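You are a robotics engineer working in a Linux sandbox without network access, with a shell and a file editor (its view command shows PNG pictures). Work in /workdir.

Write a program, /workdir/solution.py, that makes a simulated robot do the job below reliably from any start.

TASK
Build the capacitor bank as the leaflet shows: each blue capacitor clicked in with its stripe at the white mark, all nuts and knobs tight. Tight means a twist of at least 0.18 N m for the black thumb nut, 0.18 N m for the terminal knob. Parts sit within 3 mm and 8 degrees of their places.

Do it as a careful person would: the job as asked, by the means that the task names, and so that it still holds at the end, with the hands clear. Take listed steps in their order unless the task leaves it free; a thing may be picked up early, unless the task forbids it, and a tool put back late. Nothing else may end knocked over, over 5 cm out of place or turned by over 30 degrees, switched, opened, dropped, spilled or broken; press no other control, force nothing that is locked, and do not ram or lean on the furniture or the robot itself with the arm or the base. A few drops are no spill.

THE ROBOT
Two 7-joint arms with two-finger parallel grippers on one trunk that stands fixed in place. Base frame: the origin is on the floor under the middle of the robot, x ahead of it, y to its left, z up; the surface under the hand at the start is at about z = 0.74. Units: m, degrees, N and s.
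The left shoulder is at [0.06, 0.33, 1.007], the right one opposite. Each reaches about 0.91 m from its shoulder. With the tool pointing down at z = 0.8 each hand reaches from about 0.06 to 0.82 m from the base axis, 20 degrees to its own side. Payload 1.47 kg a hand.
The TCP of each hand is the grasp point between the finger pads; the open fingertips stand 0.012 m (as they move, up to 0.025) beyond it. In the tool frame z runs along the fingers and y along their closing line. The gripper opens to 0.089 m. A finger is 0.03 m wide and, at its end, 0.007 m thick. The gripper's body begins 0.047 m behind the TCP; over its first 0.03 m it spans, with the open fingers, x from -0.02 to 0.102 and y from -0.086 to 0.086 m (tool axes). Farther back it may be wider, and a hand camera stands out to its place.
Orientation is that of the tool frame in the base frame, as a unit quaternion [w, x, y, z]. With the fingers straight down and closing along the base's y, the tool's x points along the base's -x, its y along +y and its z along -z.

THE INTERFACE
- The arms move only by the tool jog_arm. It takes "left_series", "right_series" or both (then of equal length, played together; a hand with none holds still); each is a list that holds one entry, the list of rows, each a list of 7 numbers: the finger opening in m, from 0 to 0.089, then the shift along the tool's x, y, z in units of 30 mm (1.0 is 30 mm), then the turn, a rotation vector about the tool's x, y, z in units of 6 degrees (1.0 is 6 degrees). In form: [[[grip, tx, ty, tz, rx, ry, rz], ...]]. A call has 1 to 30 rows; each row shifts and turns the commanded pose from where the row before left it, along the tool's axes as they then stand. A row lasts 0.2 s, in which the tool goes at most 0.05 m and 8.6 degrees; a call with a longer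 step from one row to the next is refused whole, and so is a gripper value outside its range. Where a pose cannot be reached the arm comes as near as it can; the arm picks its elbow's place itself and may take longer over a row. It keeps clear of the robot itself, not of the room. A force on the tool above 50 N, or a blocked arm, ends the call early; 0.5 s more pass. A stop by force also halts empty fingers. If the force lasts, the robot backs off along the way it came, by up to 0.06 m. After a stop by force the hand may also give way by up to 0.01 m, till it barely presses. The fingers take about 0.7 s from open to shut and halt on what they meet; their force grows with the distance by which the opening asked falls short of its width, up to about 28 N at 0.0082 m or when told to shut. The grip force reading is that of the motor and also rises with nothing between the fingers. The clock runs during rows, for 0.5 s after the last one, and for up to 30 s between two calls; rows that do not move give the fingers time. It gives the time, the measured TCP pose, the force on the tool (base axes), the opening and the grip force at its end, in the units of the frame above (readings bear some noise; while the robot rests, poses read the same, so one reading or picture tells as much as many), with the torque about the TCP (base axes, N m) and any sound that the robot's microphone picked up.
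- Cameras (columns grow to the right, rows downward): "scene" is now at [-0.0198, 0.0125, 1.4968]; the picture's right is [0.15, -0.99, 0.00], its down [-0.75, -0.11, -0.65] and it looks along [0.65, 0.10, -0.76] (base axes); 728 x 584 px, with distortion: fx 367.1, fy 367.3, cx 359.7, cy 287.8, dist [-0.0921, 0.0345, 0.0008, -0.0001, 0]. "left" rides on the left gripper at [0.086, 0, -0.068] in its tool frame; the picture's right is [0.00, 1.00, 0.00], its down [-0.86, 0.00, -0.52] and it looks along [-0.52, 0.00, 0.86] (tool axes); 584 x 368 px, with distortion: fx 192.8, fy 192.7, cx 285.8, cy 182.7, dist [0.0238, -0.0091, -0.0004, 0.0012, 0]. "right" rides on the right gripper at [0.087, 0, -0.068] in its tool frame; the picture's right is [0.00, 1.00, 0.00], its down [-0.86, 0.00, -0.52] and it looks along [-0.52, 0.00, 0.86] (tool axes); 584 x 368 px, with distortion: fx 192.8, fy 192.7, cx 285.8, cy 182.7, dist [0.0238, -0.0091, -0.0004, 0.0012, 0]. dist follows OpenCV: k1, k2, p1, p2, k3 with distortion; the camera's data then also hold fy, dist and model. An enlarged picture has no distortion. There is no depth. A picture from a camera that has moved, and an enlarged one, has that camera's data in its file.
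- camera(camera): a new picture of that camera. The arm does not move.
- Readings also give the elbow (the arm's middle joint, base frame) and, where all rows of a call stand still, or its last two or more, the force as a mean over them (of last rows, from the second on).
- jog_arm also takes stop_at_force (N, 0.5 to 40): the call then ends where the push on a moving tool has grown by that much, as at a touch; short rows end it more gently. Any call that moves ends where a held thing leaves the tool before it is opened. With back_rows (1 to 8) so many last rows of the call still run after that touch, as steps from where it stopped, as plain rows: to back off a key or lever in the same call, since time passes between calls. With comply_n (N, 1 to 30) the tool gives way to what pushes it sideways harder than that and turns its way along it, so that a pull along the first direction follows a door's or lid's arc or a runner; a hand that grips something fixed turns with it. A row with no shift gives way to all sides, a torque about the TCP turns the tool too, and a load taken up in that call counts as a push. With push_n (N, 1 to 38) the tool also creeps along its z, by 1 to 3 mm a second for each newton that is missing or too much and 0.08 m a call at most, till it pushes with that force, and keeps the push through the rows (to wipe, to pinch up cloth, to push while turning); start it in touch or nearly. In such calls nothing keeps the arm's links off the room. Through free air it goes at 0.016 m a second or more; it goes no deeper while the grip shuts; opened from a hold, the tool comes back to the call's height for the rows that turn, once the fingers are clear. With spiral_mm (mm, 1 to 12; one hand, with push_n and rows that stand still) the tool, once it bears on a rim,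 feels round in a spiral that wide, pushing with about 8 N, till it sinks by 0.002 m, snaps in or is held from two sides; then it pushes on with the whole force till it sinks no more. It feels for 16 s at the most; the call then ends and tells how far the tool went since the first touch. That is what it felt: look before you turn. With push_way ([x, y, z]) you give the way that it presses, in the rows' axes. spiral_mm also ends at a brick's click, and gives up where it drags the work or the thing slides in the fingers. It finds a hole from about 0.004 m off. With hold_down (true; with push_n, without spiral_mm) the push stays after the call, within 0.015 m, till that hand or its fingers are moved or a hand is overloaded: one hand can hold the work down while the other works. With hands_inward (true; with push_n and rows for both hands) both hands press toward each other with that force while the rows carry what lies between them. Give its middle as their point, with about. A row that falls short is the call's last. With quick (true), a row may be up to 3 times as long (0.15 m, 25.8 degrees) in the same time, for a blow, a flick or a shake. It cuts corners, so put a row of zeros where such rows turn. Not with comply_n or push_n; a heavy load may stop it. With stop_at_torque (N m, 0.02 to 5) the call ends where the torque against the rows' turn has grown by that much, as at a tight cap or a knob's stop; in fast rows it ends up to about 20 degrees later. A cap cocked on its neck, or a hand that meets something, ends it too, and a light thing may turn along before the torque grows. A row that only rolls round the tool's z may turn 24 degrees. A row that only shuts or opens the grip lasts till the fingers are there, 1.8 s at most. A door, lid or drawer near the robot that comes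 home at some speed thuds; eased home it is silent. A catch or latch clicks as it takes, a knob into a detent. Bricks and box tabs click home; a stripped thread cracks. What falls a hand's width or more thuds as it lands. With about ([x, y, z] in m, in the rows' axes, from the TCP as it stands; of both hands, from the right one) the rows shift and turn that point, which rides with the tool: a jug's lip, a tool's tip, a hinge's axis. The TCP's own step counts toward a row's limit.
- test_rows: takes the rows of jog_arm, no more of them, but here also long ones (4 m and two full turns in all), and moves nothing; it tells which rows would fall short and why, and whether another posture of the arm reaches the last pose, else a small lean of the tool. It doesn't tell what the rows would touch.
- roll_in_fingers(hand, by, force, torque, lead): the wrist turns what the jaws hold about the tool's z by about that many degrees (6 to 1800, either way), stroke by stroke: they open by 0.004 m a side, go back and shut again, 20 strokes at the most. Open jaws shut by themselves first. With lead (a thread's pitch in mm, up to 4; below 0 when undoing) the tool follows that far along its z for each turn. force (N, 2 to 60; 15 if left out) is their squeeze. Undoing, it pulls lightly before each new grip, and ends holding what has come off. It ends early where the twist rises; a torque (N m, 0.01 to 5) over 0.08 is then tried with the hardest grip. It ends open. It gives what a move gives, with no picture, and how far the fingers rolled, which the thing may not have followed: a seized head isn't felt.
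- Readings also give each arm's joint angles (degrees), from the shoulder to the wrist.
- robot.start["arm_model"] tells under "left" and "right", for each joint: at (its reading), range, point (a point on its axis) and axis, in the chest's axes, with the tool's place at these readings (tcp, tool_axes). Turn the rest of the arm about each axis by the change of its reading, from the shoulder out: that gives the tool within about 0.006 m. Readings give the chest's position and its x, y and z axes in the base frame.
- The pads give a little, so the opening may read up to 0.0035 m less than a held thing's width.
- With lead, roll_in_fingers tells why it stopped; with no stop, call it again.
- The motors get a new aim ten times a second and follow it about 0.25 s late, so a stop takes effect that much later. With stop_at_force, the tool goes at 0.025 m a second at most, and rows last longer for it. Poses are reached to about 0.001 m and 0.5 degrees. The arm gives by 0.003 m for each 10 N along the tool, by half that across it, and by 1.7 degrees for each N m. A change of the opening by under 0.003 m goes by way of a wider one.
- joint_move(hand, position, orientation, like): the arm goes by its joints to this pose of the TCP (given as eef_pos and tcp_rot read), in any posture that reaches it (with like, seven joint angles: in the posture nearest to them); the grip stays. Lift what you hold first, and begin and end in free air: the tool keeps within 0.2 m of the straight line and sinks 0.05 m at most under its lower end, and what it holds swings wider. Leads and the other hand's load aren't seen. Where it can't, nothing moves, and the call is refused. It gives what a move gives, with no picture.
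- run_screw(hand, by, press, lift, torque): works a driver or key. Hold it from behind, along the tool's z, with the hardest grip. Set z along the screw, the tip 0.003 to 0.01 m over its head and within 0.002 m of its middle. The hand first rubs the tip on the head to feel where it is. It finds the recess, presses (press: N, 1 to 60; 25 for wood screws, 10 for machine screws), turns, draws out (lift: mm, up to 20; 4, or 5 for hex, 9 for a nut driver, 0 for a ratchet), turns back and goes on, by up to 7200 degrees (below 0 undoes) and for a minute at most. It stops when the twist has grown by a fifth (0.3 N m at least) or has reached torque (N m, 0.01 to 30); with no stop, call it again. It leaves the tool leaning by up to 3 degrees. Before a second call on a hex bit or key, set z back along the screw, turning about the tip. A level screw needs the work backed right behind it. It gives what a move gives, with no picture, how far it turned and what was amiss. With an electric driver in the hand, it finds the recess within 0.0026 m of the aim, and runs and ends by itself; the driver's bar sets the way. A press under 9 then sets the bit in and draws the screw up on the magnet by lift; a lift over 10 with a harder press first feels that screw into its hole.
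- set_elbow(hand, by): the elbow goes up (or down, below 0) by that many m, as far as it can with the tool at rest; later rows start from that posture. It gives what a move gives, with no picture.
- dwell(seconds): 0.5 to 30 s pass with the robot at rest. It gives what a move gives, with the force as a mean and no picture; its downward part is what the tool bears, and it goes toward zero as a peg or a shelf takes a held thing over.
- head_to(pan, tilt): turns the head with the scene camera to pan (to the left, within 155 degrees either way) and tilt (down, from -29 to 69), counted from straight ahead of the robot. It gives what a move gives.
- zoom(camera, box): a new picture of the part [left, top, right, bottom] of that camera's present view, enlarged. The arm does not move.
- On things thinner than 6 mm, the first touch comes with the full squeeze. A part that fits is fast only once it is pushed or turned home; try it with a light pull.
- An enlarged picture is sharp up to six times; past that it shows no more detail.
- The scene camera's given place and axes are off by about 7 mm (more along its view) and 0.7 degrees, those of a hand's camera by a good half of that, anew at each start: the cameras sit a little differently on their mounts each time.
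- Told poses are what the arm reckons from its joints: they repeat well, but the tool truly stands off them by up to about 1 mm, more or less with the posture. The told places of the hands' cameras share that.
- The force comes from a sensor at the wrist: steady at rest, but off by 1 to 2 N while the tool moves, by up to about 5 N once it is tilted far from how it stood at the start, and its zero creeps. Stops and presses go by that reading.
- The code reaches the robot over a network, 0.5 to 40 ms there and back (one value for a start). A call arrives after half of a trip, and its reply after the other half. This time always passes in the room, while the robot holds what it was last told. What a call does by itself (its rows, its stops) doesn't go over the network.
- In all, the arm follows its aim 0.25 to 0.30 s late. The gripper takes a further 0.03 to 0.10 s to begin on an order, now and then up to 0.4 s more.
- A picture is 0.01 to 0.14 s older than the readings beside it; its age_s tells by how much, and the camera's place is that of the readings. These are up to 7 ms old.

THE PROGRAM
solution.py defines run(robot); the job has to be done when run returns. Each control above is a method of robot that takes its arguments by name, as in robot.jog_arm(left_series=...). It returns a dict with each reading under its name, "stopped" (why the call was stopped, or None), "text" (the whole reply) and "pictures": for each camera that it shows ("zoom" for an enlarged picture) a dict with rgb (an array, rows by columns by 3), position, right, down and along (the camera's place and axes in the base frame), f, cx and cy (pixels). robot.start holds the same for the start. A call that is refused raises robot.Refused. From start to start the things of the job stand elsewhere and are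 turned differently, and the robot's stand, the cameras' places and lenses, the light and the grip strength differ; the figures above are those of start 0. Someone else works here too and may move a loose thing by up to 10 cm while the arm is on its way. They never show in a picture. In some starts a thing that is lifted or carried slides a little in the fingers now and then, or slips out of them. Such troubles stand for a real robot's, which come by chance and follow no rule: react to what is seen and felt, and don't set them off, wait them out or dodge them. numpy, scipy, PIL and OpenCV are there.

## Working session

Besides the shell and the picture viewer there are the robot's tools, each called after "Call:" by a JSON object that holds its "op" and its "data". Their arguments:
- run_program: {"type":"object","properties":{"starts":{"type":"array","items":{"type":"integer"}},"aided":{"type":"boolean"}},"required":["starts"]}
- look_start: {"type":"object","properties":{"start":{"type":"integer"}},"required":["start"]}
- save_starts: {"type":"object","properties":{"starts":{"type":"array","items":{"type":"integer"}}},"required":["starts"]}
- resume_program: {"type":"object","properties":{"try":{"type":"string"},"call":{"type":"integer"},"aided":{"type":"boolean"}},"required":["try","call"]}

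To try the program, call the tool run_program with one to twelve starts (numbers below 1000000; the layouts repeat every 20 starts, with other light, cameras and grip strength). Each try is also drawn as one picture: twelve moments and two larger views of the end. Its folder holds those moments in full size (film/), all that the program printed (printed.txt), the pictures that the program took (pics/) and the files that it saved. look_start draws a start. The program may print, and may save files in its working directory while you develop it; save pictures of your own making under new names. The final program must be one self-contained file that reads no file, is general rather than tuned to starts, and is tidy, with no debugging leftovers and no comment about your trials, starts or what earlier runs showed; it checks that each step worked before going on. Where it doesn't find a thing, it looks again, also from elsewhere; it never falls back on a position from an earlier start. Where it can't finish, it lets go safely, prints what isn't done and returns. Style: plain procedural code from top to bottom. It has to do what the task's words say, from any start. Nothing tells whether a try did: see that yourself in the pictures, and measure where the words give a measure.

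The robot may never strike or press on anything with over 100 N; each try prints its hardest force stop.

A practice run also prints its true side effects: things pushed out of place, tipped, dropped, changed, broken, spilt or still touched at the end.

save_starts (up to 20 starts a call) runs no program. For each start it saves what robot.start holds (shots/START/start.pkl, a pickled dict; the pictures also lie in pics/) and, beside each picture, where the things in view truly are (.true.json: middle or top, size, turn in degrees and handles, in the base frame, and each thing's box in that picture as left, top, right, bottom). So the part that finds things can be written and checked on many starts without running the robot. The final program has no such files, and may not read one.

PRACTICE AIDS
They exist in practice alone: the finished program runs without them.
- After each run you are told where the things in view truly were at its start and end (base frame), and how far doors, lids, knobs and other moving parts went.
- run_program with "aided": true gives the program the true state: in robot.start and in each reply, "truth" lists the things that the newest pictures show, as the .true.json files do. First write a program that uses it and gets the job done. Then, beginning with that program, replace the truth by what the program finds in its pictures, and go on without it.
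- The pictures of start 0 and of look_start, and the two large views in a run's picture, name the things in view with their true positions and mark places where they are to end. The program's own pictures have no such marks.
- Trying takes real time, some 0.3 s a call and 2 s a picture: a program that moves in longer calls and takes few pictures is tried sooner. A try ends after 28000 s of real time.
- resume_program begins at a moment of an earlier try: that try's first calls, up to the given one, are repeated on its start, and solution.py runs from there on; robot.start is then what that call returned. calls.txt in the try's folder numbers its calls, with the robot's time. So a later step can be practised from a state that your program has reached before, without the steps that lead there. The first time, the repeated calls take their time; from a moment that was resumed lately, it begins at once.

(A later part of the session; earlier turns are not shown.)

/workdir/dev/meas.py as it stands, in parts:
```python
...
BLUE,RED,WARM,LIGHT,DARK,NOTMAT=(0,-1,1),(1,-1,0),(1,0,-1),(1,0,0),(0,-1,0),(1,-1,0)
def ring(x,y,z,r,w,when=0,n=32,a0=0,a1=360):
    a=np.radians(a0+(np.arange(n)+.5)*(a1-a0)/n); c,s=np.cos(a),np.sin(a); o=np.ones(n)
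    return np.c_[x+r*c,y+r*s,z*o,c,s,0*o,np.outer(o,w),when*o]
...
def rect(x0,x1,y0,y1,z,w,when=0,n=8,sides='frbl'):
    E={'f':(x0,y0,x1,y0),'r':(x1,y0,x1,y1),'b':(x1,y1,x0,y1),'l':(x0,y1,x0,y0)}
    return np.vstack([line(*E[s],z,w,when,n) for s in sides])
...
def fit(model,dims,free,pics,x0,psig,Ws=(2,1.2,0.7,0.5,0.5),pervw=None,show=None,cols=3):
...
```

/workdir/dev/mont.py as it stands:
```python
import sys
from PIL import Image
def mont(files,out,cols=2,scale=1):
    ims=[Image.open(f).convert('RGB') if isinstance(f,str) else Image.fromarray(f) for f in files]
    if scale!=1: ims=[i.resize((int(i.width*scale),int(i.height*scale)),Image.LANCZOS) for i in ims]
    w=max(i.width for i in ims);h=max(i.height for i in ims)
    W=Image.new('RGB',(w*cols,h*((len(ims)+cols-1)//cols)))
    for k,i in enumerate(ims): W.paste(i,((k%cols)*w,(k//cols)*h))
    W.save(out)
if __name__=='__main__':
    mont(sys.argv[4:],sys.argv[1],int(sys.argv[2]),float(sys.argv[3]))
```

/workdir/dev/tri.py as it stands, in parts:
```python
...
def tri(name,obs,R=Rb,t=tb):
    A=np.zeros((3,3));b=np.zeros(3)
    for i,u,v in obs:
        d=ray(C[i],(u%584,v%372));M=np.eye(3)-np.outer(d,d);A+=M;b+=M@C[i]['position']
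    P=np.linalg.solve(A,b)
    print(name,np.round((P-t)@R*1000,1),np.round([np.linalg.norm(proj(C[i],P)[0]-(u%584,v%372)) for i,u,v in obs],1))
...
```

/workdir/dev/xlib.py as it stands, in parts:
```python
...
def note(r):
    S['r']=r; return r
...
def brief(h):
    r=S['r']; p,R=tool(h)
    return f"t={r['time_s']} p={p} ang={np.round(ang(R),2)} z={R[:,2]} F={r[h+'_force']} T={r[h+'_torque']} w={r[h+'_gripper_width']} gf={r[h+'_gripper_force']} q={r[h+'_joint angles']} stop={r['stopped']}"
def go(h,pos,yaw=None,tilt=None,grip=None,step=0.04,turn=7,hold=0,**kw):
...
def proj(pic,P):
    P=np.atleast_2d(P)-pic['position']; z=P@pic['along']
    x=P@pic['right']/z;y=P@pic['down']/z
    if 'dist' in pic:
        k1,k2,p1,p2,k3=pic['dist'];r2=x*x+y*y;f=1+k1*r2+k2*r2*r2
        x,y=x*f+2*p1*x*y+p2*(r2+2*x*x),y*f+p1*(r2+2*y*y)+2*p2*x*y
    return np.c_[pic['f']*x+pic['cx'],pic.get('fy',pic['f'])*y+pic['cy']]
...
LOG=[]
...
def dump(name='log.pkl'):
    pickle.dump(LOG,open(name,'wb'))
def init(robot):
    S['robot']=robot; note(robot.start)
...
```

View /workdir/pics/m.png

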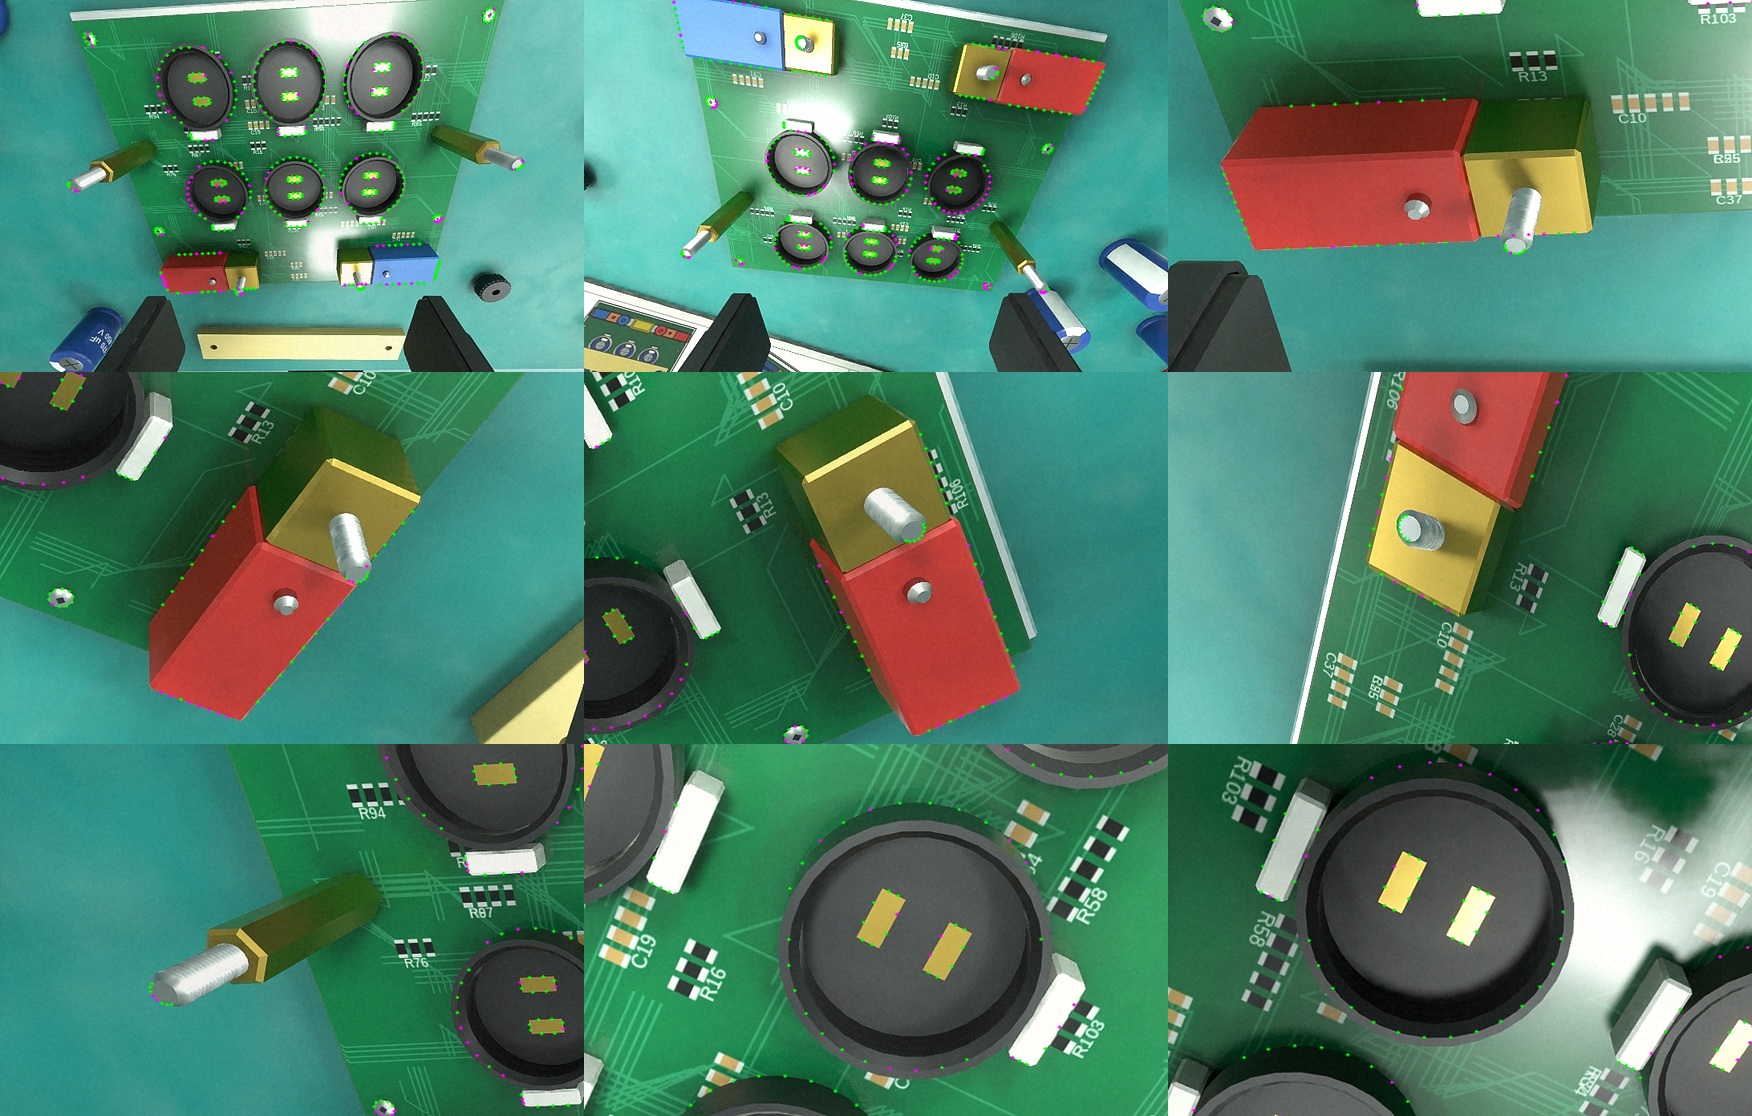

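```bash
cd /workdir/dev; cat > m_parts.py <<'E'
from meas import *
C,Rb,tb=pickle.load(open('/workdir/dev/cams.pkl','rb'))
import shutil
def P0(x,y,yaw): return np.array([x,y,0.748,0,0,np.radians(yaw)])
sig=np.array([.01,.01,.0003,.001,.001,.1])
if 'cap' in sys.argv:
    dims=dict(r=17.5,z=49,rb=17.5,zb=1,rd=9.5,zd=50)
    def model(d): return np.vstack([ring(0,0,d['z'],d['r'],BLUE,-1,60),ring(0,0,d['zb'],d['rb'],BLUE,1,60),ring(0,0,d['zd'],d['rd'],(0,1,-1),0,40)])
    fit(model,dims,list(dims),C[42:46],P0(0.371,0.26,-166),sig*[1,1,1,1,1,.01],Ws=(3,2,1.2,.7,.5,.5),pervw=[0,1,2,3],show=[0,1,2,3],cols=4); shutil.copy('../pics/m.png','../pics/a.png')
    dims=dict(L=106,W=20,z=9.7,hx=92,hr=3.6,hz=10)
    def model(d): return np.vstack([rect(-d['L'],d['L'],-d['W'],d['W'],d['z'],WARM,0,24),ring(d['hx'],0,d['hz'],d['hr'],DARK,0,20),ring(-d['hx'],0,d['hz'],d['hr'],DARK,0,20)])
    fit(model,dims,list(dims),C[46:58],P0(0.337,0.063,-91),sig,Ws=(3,2,1.2,.7,.5,.5),pervw=[i//3 for i in range(12)],show=[0,1,3,4],cols=4); shutil.copy('../pics/m.png','../pics/b.png')
    from tri import tri
    R=Rot.from_euler('z',-19,degrees=True).as_matrix();t=np.array([.685,.464,.748])
    tri('h1',[(58,836,651),(59,1595,586),(60,158,872)],R,t);tri('h2',[(58,866,575),(59,1501,558),(60,262,904)],R,t)
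    tri('c1',[(58,784,673),(59,1620,632),(60,119,815)],R,t);tri('c2',[(58,863,693),(59,1658,564),(60,98,897)],R,t)
    tri('s1',[(58,840,515),(59,1435,579),(60,333,881)],R,t);tri('tab1',[(58,896,434),(59,1249,618),(60,514,1016)],R,t);tri('tab2',[(58,1014,467),(59,1270,529),(60,466,1090)],R,t)
E
python3 m_parts.py cap; python3 mont.py ../pics/m.png 1 0.75 ../pics/a.png ../pics/b.png
```

```text
pose [0.3708 0.2614 0.748 ] [  -0.0445    0.0328 -166.    ]
{'r': 17.41, 'z': 49.18, 'rb': 17.41, 'zb': 1.64, 'rd': 9.47, 'zd': 50.2}
st [[0.11, -0.06, -0.11, -0.01, 0.02, 0.0], [-0.11, 0.1, -0.02, 0.02, 0.04, 0.0], [-0.14, 0.09, -0.0, 0.03, 0.01, -0.0], [0.14, -0.13, 0.14, 0.0, 0.0, -0.0]]
pose [0.3367 0.0639 0.748 ] [  0.0039   0.035  -91.0103]
{'L': 105.9, 'W': 19.99, 'z': 10.13, 'hx': 91.89, 'hr': 3.6, 'hz': 10.15}
st [[0.02, -0.16, -0.22, -0.04, 0.03, -0.02], [-0.09, 0.01, 0.21, 0.05, 0.0, 0.01], [-0.05, 0.19, -0.13, 0.06, -0.01, -0.01], [0.12, -0.04, 0.14, -0.04, 0.0, 0.01]]Traceback (most recent call last):
  File "/workdir/dev/m_parts.py", line 13, in <module>
    from tri import tri
  File "/workdir/dev/tri.py", line 4, in <module>
    C,Rb,tb=pickle.load(open('dev/cams.pkl','rb'))
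                        ~~~~^^^^^^^^^^^^^^^^^^^^^
FileNotFoundError: [Errno 2] No such file or directory: 'dev/cams.pkl'
```

View /workdir/pics/m.png

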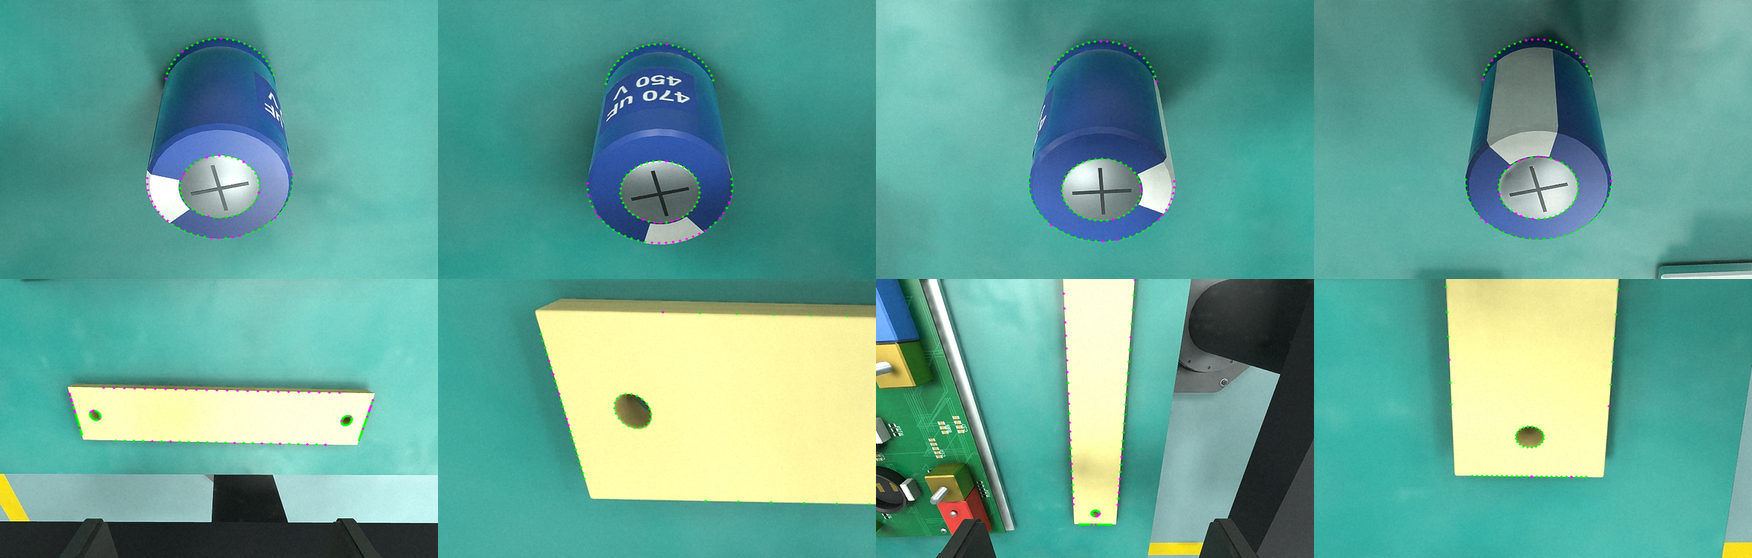

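```bash
cd /workdir/dev; sed -i "s#open('dev/cams.pkl'#open('/workdir/dev/cams.pkl'#" tri.py; cat > m_parts2.py <<'E'
from meas import *
from tri import tri,C
import tri as TT
R=Rot.from_euler('z',-19,degrees=True).as_matrix();t=np.array([.685,.464,.748])
tri('h1',[(58,836,651),(59,1595,586),(60,158,872)],R,t);tri('h2',[(58,866,575),(59,1501,558),(60,262,904)],R,t)
tri('c1',[(58,784,673),(59,1620,632),(60,119,815)],R,t);tri('c2',[(58,863,693),(59,1658,564),(60,98,897)],R,t)
tri('s1',[(58,840,515),(59,1435,579),(60,333,881)],R,t);tri('tab1',[(58,896,434),(59,1249,618),(60,514,1016)],R,t);tri('tab2',[(58,1014,467),(59,1270,529),(60,466,1090)],R,t)
# right camera from hole centres
L=pickle.load(open('/workdir/runs/004_start10/log.pkl','rb'))
def camof(i,ext):
    pic=dict(L[i]['pic']); p,R=L[i]['tool']
    A=R@Rot.from_rotvec(ext[3:]).as_matrix()@R.T@np.column_stack([pic['right'],pic['down'],pic['along']]); pic['position']=pic['position']+R@ext[:3]
    pic['right'],pic['down'],pic['along']=A.T
    return pic
O=[[(61,994,948),(62,1504,825),(63,257,1404),(64,735,1311)],[(61,899,934),(62,1463,909),(63,276,1333),(64,833,1308)],
 [(65,1542,1232),(66,402,1790),(67,710,1640),(68,1417,1824)],[(65,1377,1433),(66,136,1621),(67,1006,1771),(68,1502,1561)],
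 [(69,273,995),(70,853,1002),(71,1451,994)],[(73,275,1389),(74,852,1392),(75,1452,1393)],[(77,274,1761),(78,850,1765),(79,1448,1763)]]
P0=np.array([[.612,-.229,.743],[.612,-.229,.743],[.393,-.274,.765],[.393,-.274,.765],[.419,-.107,.756],[.553,-.273,.763],[.445,-.413,.763]])
def res(x):
    P=x[6:].reshape(-1,3)
    r=[proj(camof(i,x[:6]),P[j])[0]-(u%584,v%372) for j,o in enumerate(O) for i,u,v in o]
    return np.r_[np.concatenate(r)/1.5,(np.linalg.norm(P[0]-P[1])-.022)/1e-4,(np.linalg.norm(P[2]-P[3])-.086)/1e-4,(P[[0,1,4,5,6],2]-[.743,.743,.756,.763,.763])/4e-4,x[3:6]/0.008]
s=least_squares(res,np.r_[np.zeros(6),P0.ravel()],x_scale=1e-3,loss='soft_l1'); x=s.x; print(x[:3]*1e3,np.degrees(x[3:6]),x[6:].reshape(-1,3),np.round(s.fun,1))
CR={i:camof(i,x[:6]) for i in range(61,81)}; pickle.dump(CR,open('camsR.pkl','wb'))
E
python3 m_parts2.py
```

```text
h1 [-31.2   1.1   3.9] [0.6 0.3 0.5]
h2 [-9.   0.9  4.1] [0.5 0.5 0.6]
c1 [-41.5  10.8   3.9] [0.7 0.9 1.3]
c2 [-41.6  -8.7   3.9] [0.8 0.5 0.5]
s1 [ 3.  10.7  3.8] [0.7 1.6 1.5]
tab1 [36.2 10.2 33.9] [4.4 2.7 3.7]
tab2 [36.3 -9.  33.6] [1.8 1.1 1.6]
[3.5472 3.3179 2.9889] [ 0.4772 -0.2743 -0.2038] [[ 0.6067 -0.2582  0.7433]
 [ 0.6113 -0.2366  0.7435]
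 [ 0.3576 -0.274   0.7342]
 [ 0.4231 -0.2686  0.7898]
 [ 0.4201 -0.1067  0.7558]
 [ 0.5546 -0.2732  0.7627]
 [ 0.4465 -0.4131  0.7629]] [   0.2    0.5    0.3   -0.8    0.5   -0.6    1.4   -0.2    0.6   -0.2    0.4   -0.4    0.2   -0.2    0.5   -0.3  -60.5   76.7   -0.4  -80.8   27.3    6.2    0.5 -188.2   27.3  -56.1    4.1  112.5
   -0.2   -0.5    0.3  205.6   -0.2   -0.3   -0.8    0.1   -1.1    0.5    0.2   -0.2   -0.1    0.5   -0.2    0.3   -0.5    0.3   -0.7   -0.4   -0.5    0.2    0.1    0.     0.8    1.3   -0.5   -0.9
   -0.3    1.    -0.6   -0.4]
```

```bash
cd /workdir/dev; python3 - <<'E'
s=open('m_parts2.py').read()
s=s.replace("[(65,1542,1232),(66,402,1790),(67,710,1640),(68,1417,1824)],[(65,1377,1433),(66,136,1621),(67,1006,1771),(68,1502,1561)]","[(65,1542,1232),(66,136,1621),(67,1006,1771),(68,1417,1824)],[(65,1377,1433),(66,402,1790),(67,710,1640),(68,1502,1561)]")
s+='''
import shutil
sig=np.array([.01,.01,.0003,.001,.001,.1])
def Q(x,y,yaw,z=0.74): return np.array([x,y,z,0,0,np.radians(yaw)])
dims=dict(x0=-40.6,w=9.8,z=3.9,h1=-30.2,r1=3.6,h2=-8.2,r2=3,s0=4,sw=10.5,sz=4,s1=36,sb=0.5,sw2=10.5,t0=36.3,t1=40,tw=9.7,tz=33.6)
def barm(c):
  def model(d): return np.vstack([rect(d['x0'],d['s0'],-d['w'],d['w'],d['z'],WARM,-1,14,'fbl'),ring(d['h1'],0,d['z'],d['r1'],(-1,0,0),0,20),ring(d['h2'],0,d['z'],d['r2'],(-1,0,0),0,20),
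    rect(d['s0'],d['s1'],-d['sw'],d['sw'],d['sz'],c,-1,10,'fb'),rect(d['s0'],d['s1'],-d['sw2'],d['sw2'],d['sb'],c,1,10,'fb'),rect(d['t0'],d['t1'],-d['tw'],d['tw'],d['tz'],WARM,-1,6)])
  return model
fr=[k for k in dims if k not in('h1','s1')]
fit(barm(RED),dims,fr,C[58:61],Q(.6845,.4653,-19,.748),sig,Ws=(2,1.2,.7,.5,.5),pervw=[0,1,2],show=[0,1,2],cols=4); shutil.copy('../pics/m.png','../pics/a.png')
fit(barm(BLUE),dims,fr,[CR[i] for i in range(61,65)],Q(.613,-.2287,78),sig,Ws=(2,1.2,.7,.5,.5),pervw=[0,1,2,3],show=[0,1,2,3],cols=4); shutil.copy('../pics/m.png','../pics/b.png')
dims=dict(L=53,w=9,z=25,hx=43,hr=3.6,bx=23,by=13,bz=32,bx2=23,by2=13,zb=2)
def model(d): return np.vstack([rect(24,d['L'],-d['w'],d['w'],d['z'],LIGHT,-1,10,'frb'),rect(-d['L'],-24,-d['w'],d['w'],d['z'],LIGHT,-1,10,'flb'),ring(d['hx'],0,d['z'],d['hr'],(-1,0,0),0,20),ring(-d['hx'],0,d['z'],d['hr'],(-1,0,0),0,20),
   rect(-d['bx'],d['bx'],-d['by'],d['by'],d['bz'],WARM,-1,12),rect(-d['bx2'],d['bx2'],-d['by2'],d['by2'],d['zb'],WARM,1,12)])
c=(x[12:15]+x[15:18])/2; dims['z']=(c[2]-.74)*1e3
fit(model,dims,list(dims),[CR[i] for i in range(65,69)],Q(c[0],c[1],151),sig,Ws=(2,1.2,.7,.5,.5),pervw=[0,1,2,3],show=[0,1,2,3],cols=4); shutil.copy('../pics/m.png','../pics/c.png')
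for j,(i0,H,c,zb) in enumerate(((69,16,DARK,4),(73,23,RED,9),(77,23,BLUE,9))):
    dims=dict(r=12.5,z=H-.5,hr=3.3,hz=H,rb=12.7,zb=zb)
    def model(d): return np.vstack([ring(0,0,d['z'],d['r'],c,-1,72),ring(0,0,d['hz'],d['hr'],(-.4,-.3,-.4),0,24),ring(0,0,d['zb'],d['rb'],c,1,72)])
    p=x[18+3*j:]
    fit(model,dims,list(dims),[CR[i] for i in range(i0,i0+4)],Q(p[0],p[1],0),sig*[1,1,1,1,1,.01],Ws=(2,1.2,.7,.5,.5),pervw=[0,1,2,3],show=[0,1,2,3],cols=4); shutil.copy('../pics/m.png',f'../pics/d{j}.png')
'''
open('m_parts2.py','w').write(s)
E
python3 m_parts2.py | tail -n +8; python3 mont.py ../pics/m.png 1 0.7 ../pics/{a,b,c,d0,d1}.png
```

```text
[3.1263 2.0507 3.1334] [-0.1741 -0.1978 -0.1169] [[ 0.6066 -0.2581  0.7433]
 [ 0.6113 -0.2366  0.7435]
 [ 0.4313 -0.2949  0.7638]
 [ 0.3564 -0.2526  0.7637]
 [ 0.4202 -0.1066  0.7558]
 [ 0.5547 -0.2732  0.7626]
 [ 0.4465 -0.413   0.7629]] [-0.1  0.2  0.2 -1.1 -0.1 -0.5  0.9  0.1  0.3 -0.2  0.  -0.5 -0.1 -0.3  0.2 -0.2 -0.6  0.   0.4 -0.2 -0.3  0.1  0.1  0.4 -0.8  0.  -0.1 -0.3  0.1 -0.1 -0.7  0.6  0.1  0.  -0.8  0.1 -0.7  0.2  0.7
  0.1  0.3  0.6  0.5 -0.1  0.   0.7 -0.2 -0.2  0.1 -0.2  0.1  0.2  0.8  1.3 -0.5 -0.9 -0.3 -0.4 -0.4 -0.3]
pose [0.6845 0.4651 0.748 ] [  0.0001   0.011  -19.373 ]
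{'x0': -41.14, 'w': 9.88, 'z': 4.04, 'r1': 3.69, 'h2': -8.18, 'r2': 3.19, 's0': 3.98, 'sw': 10.54, 'sz': 4.2, 'sb': 0.39, 'sw2': 10.19, 't0': 35.92, 't1': 39.33, 'tw': 9.86, 'tz': 33.43}
st [[-0.06, 0.03, 0.01, 0.0, 0.02, 0.02], [-0.03, -0.04, -0.06, 0.01, 0.02, 0.01], [0.09, 0.01, 0.05, -0.01, -0.03, -0.03]]
pose [ 0.6131 -0.2286  0.74  ] [ 0.0058 -0.018  77.6147]
{'x0': -41.0, 'w': 9.91, 'z': 3.54, 'r1': 3.71, 'h2': -8.28, 'r2': 3.08, 's0': 3.93, 'sw': 10.48, 'sz': 3.88, 'sb': 0.62, 'sw2': 10.39, 't0': 35.34, 't1': 39.1, 'tw': 9.62, 'tz': 33.47}
st [[0.09, 0.06, 0.02, -0.03, -0.0, -0.02], [0.02, 0.18, -0.11, 0.0, -0.0, 0.03], [-0.01, 0.03, 0.15, 0.01, -0.01, 0.04], [-0.1, -0.27, -0.06, 0.03, 0.0, -0.04]]
pose [ 0.3938 -0.2737  0.74  ] [  0.0027  -0.0473 150.4842]
{'L': 52.72, 'w': 8.84, 'z': 24.03, 'hx': 42.91, 'hr': 3.8, 'bx': 22.99, 'by': 13.19, 'bz': 31.36, 'bx2': 23.03, 'by2': 13.03, 'zb': 1.43}
st [[-0.04, -0.11, -0.21, 0.01, -0.02, 0.04], [0.07, 0.04, 0.08, 0.02, 0.02, -0.01], [0.02, 0.03, 0.24, 0.01, -0.01, -0.0], [-0.04, 0.04, -0.11, 0.01, -0.01, -0.02]]
pose [ 0.4201 -0.1066  0.74  ] [-0.0129  0.003   0.    ]
{'r': 13.07, 'z': 14.12, 'hr': 3.27, 'hz': 15.83, 'rb': 12.93, 'zb': 5.53}
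st [[-0.04, -0.0, 0.01, -0.01, 0.01, -0.0], [-0.09, -0.05, -0.03, -0.0, -0.0, 0.0], [0.07, 0.06, -0.05, 0.01, -0.0, -0.0], [0.05, -0.01, 0.06, -0.01, -0.0, 0.0]]
pose [ 0.5546 -0.2732  0.74  ] [-0.0056 -0.0047 -0.    ]
{'r': 13.11, 'z': 21.72, 'hr': 3.28, 'hz': 22.8, 'rb': 13.05, 'zb': 9.57}
st [[-0.05, 0.1, -0.07, -0.01, -0.01, 0.0], [0.12, -0.06, 0.04, -0.0, 0.01, -0.0], [-0.05, -0.03, -0.07, -0.0, -0.0, 0.0], [-0.03, -0.01, 0.1, 0.0, 0.0, 0.0]]
pose [ 0.4462 -0.4132  0.74  ] [-0.0008  0.0031  0.    ]
{'r': 13.11, 'z': 21.53, 'hr': 3.28, 'hz': 22.69, 'rb': 13.07, 'zb': 9.57}
st [[-0.05, 0.22, -0.18, -0.01, -0.0, 0.0], [0.2, 0.2, 0.31, -0.0, 0.01, -0.0], [0.23, 0.0, 0.04, 0.0, 0.0, 0.0], [-0.38, -0.43, -0.17, 0.0, -0.0, 0.0]]
```

View /workdir/pics/m.png

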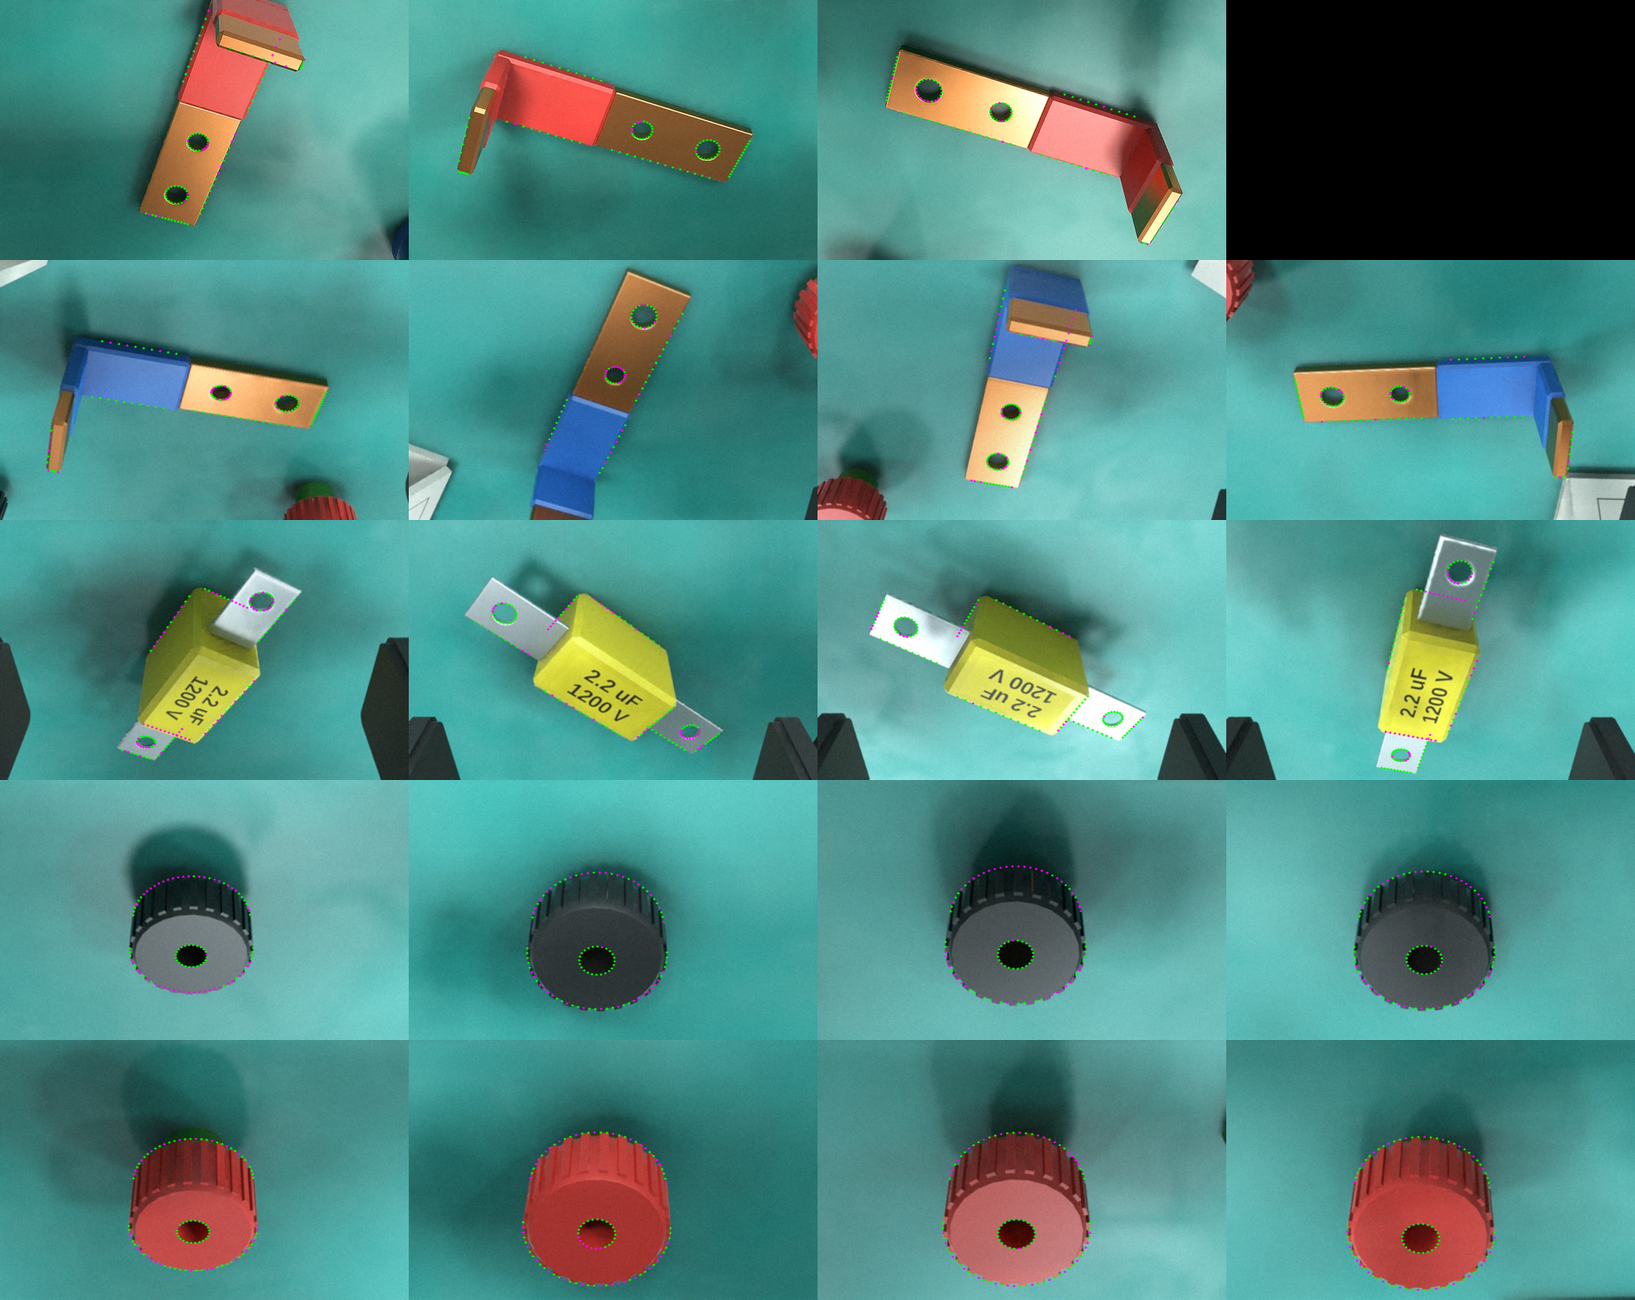

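```bash
cd /workdir; cat > dev/e5.py <<'E'
def run(robot):
    init(robot)
    for h,s in(('left',1),('right',-1)):
        go(h,[0.2,0.72*s,1.02],70*s,0,step=0.048,turn=8.4); print(brief(h))
    note(robot.head_to(pan=0,tilt=52))
    c=robot.camera(camera='scene')['pictures']['scene']
    LOG.append(dict(tag='full',pic=c))
    for y in (0.33,-0.33):
        for xs in ((0.2,0.6),(0.55,1.05)):
            u=proj(c,[[x,y+dy,0.74] for x in xs for dy in(-0.35,0.35)])
            lo=np.maximum(u.min(0),0);hi=np.minimum(u.max(0),[728,584])
            pic=robot.zoom(camera='scene',box=[int(lo[0]),int(lo[1]),int(hi[0]),int(hi[1])])['pictures']['zoom']
            LOG.append(dict(tag='tile',pic=pic,truth=None))
    LOG.append(dict(tag='truth',truth=robot.camera(camera='scene')['truth']))
    dump()
E
cat dev/xlib.py dev/e5.py > solution.py
```

```text
(no output)
```

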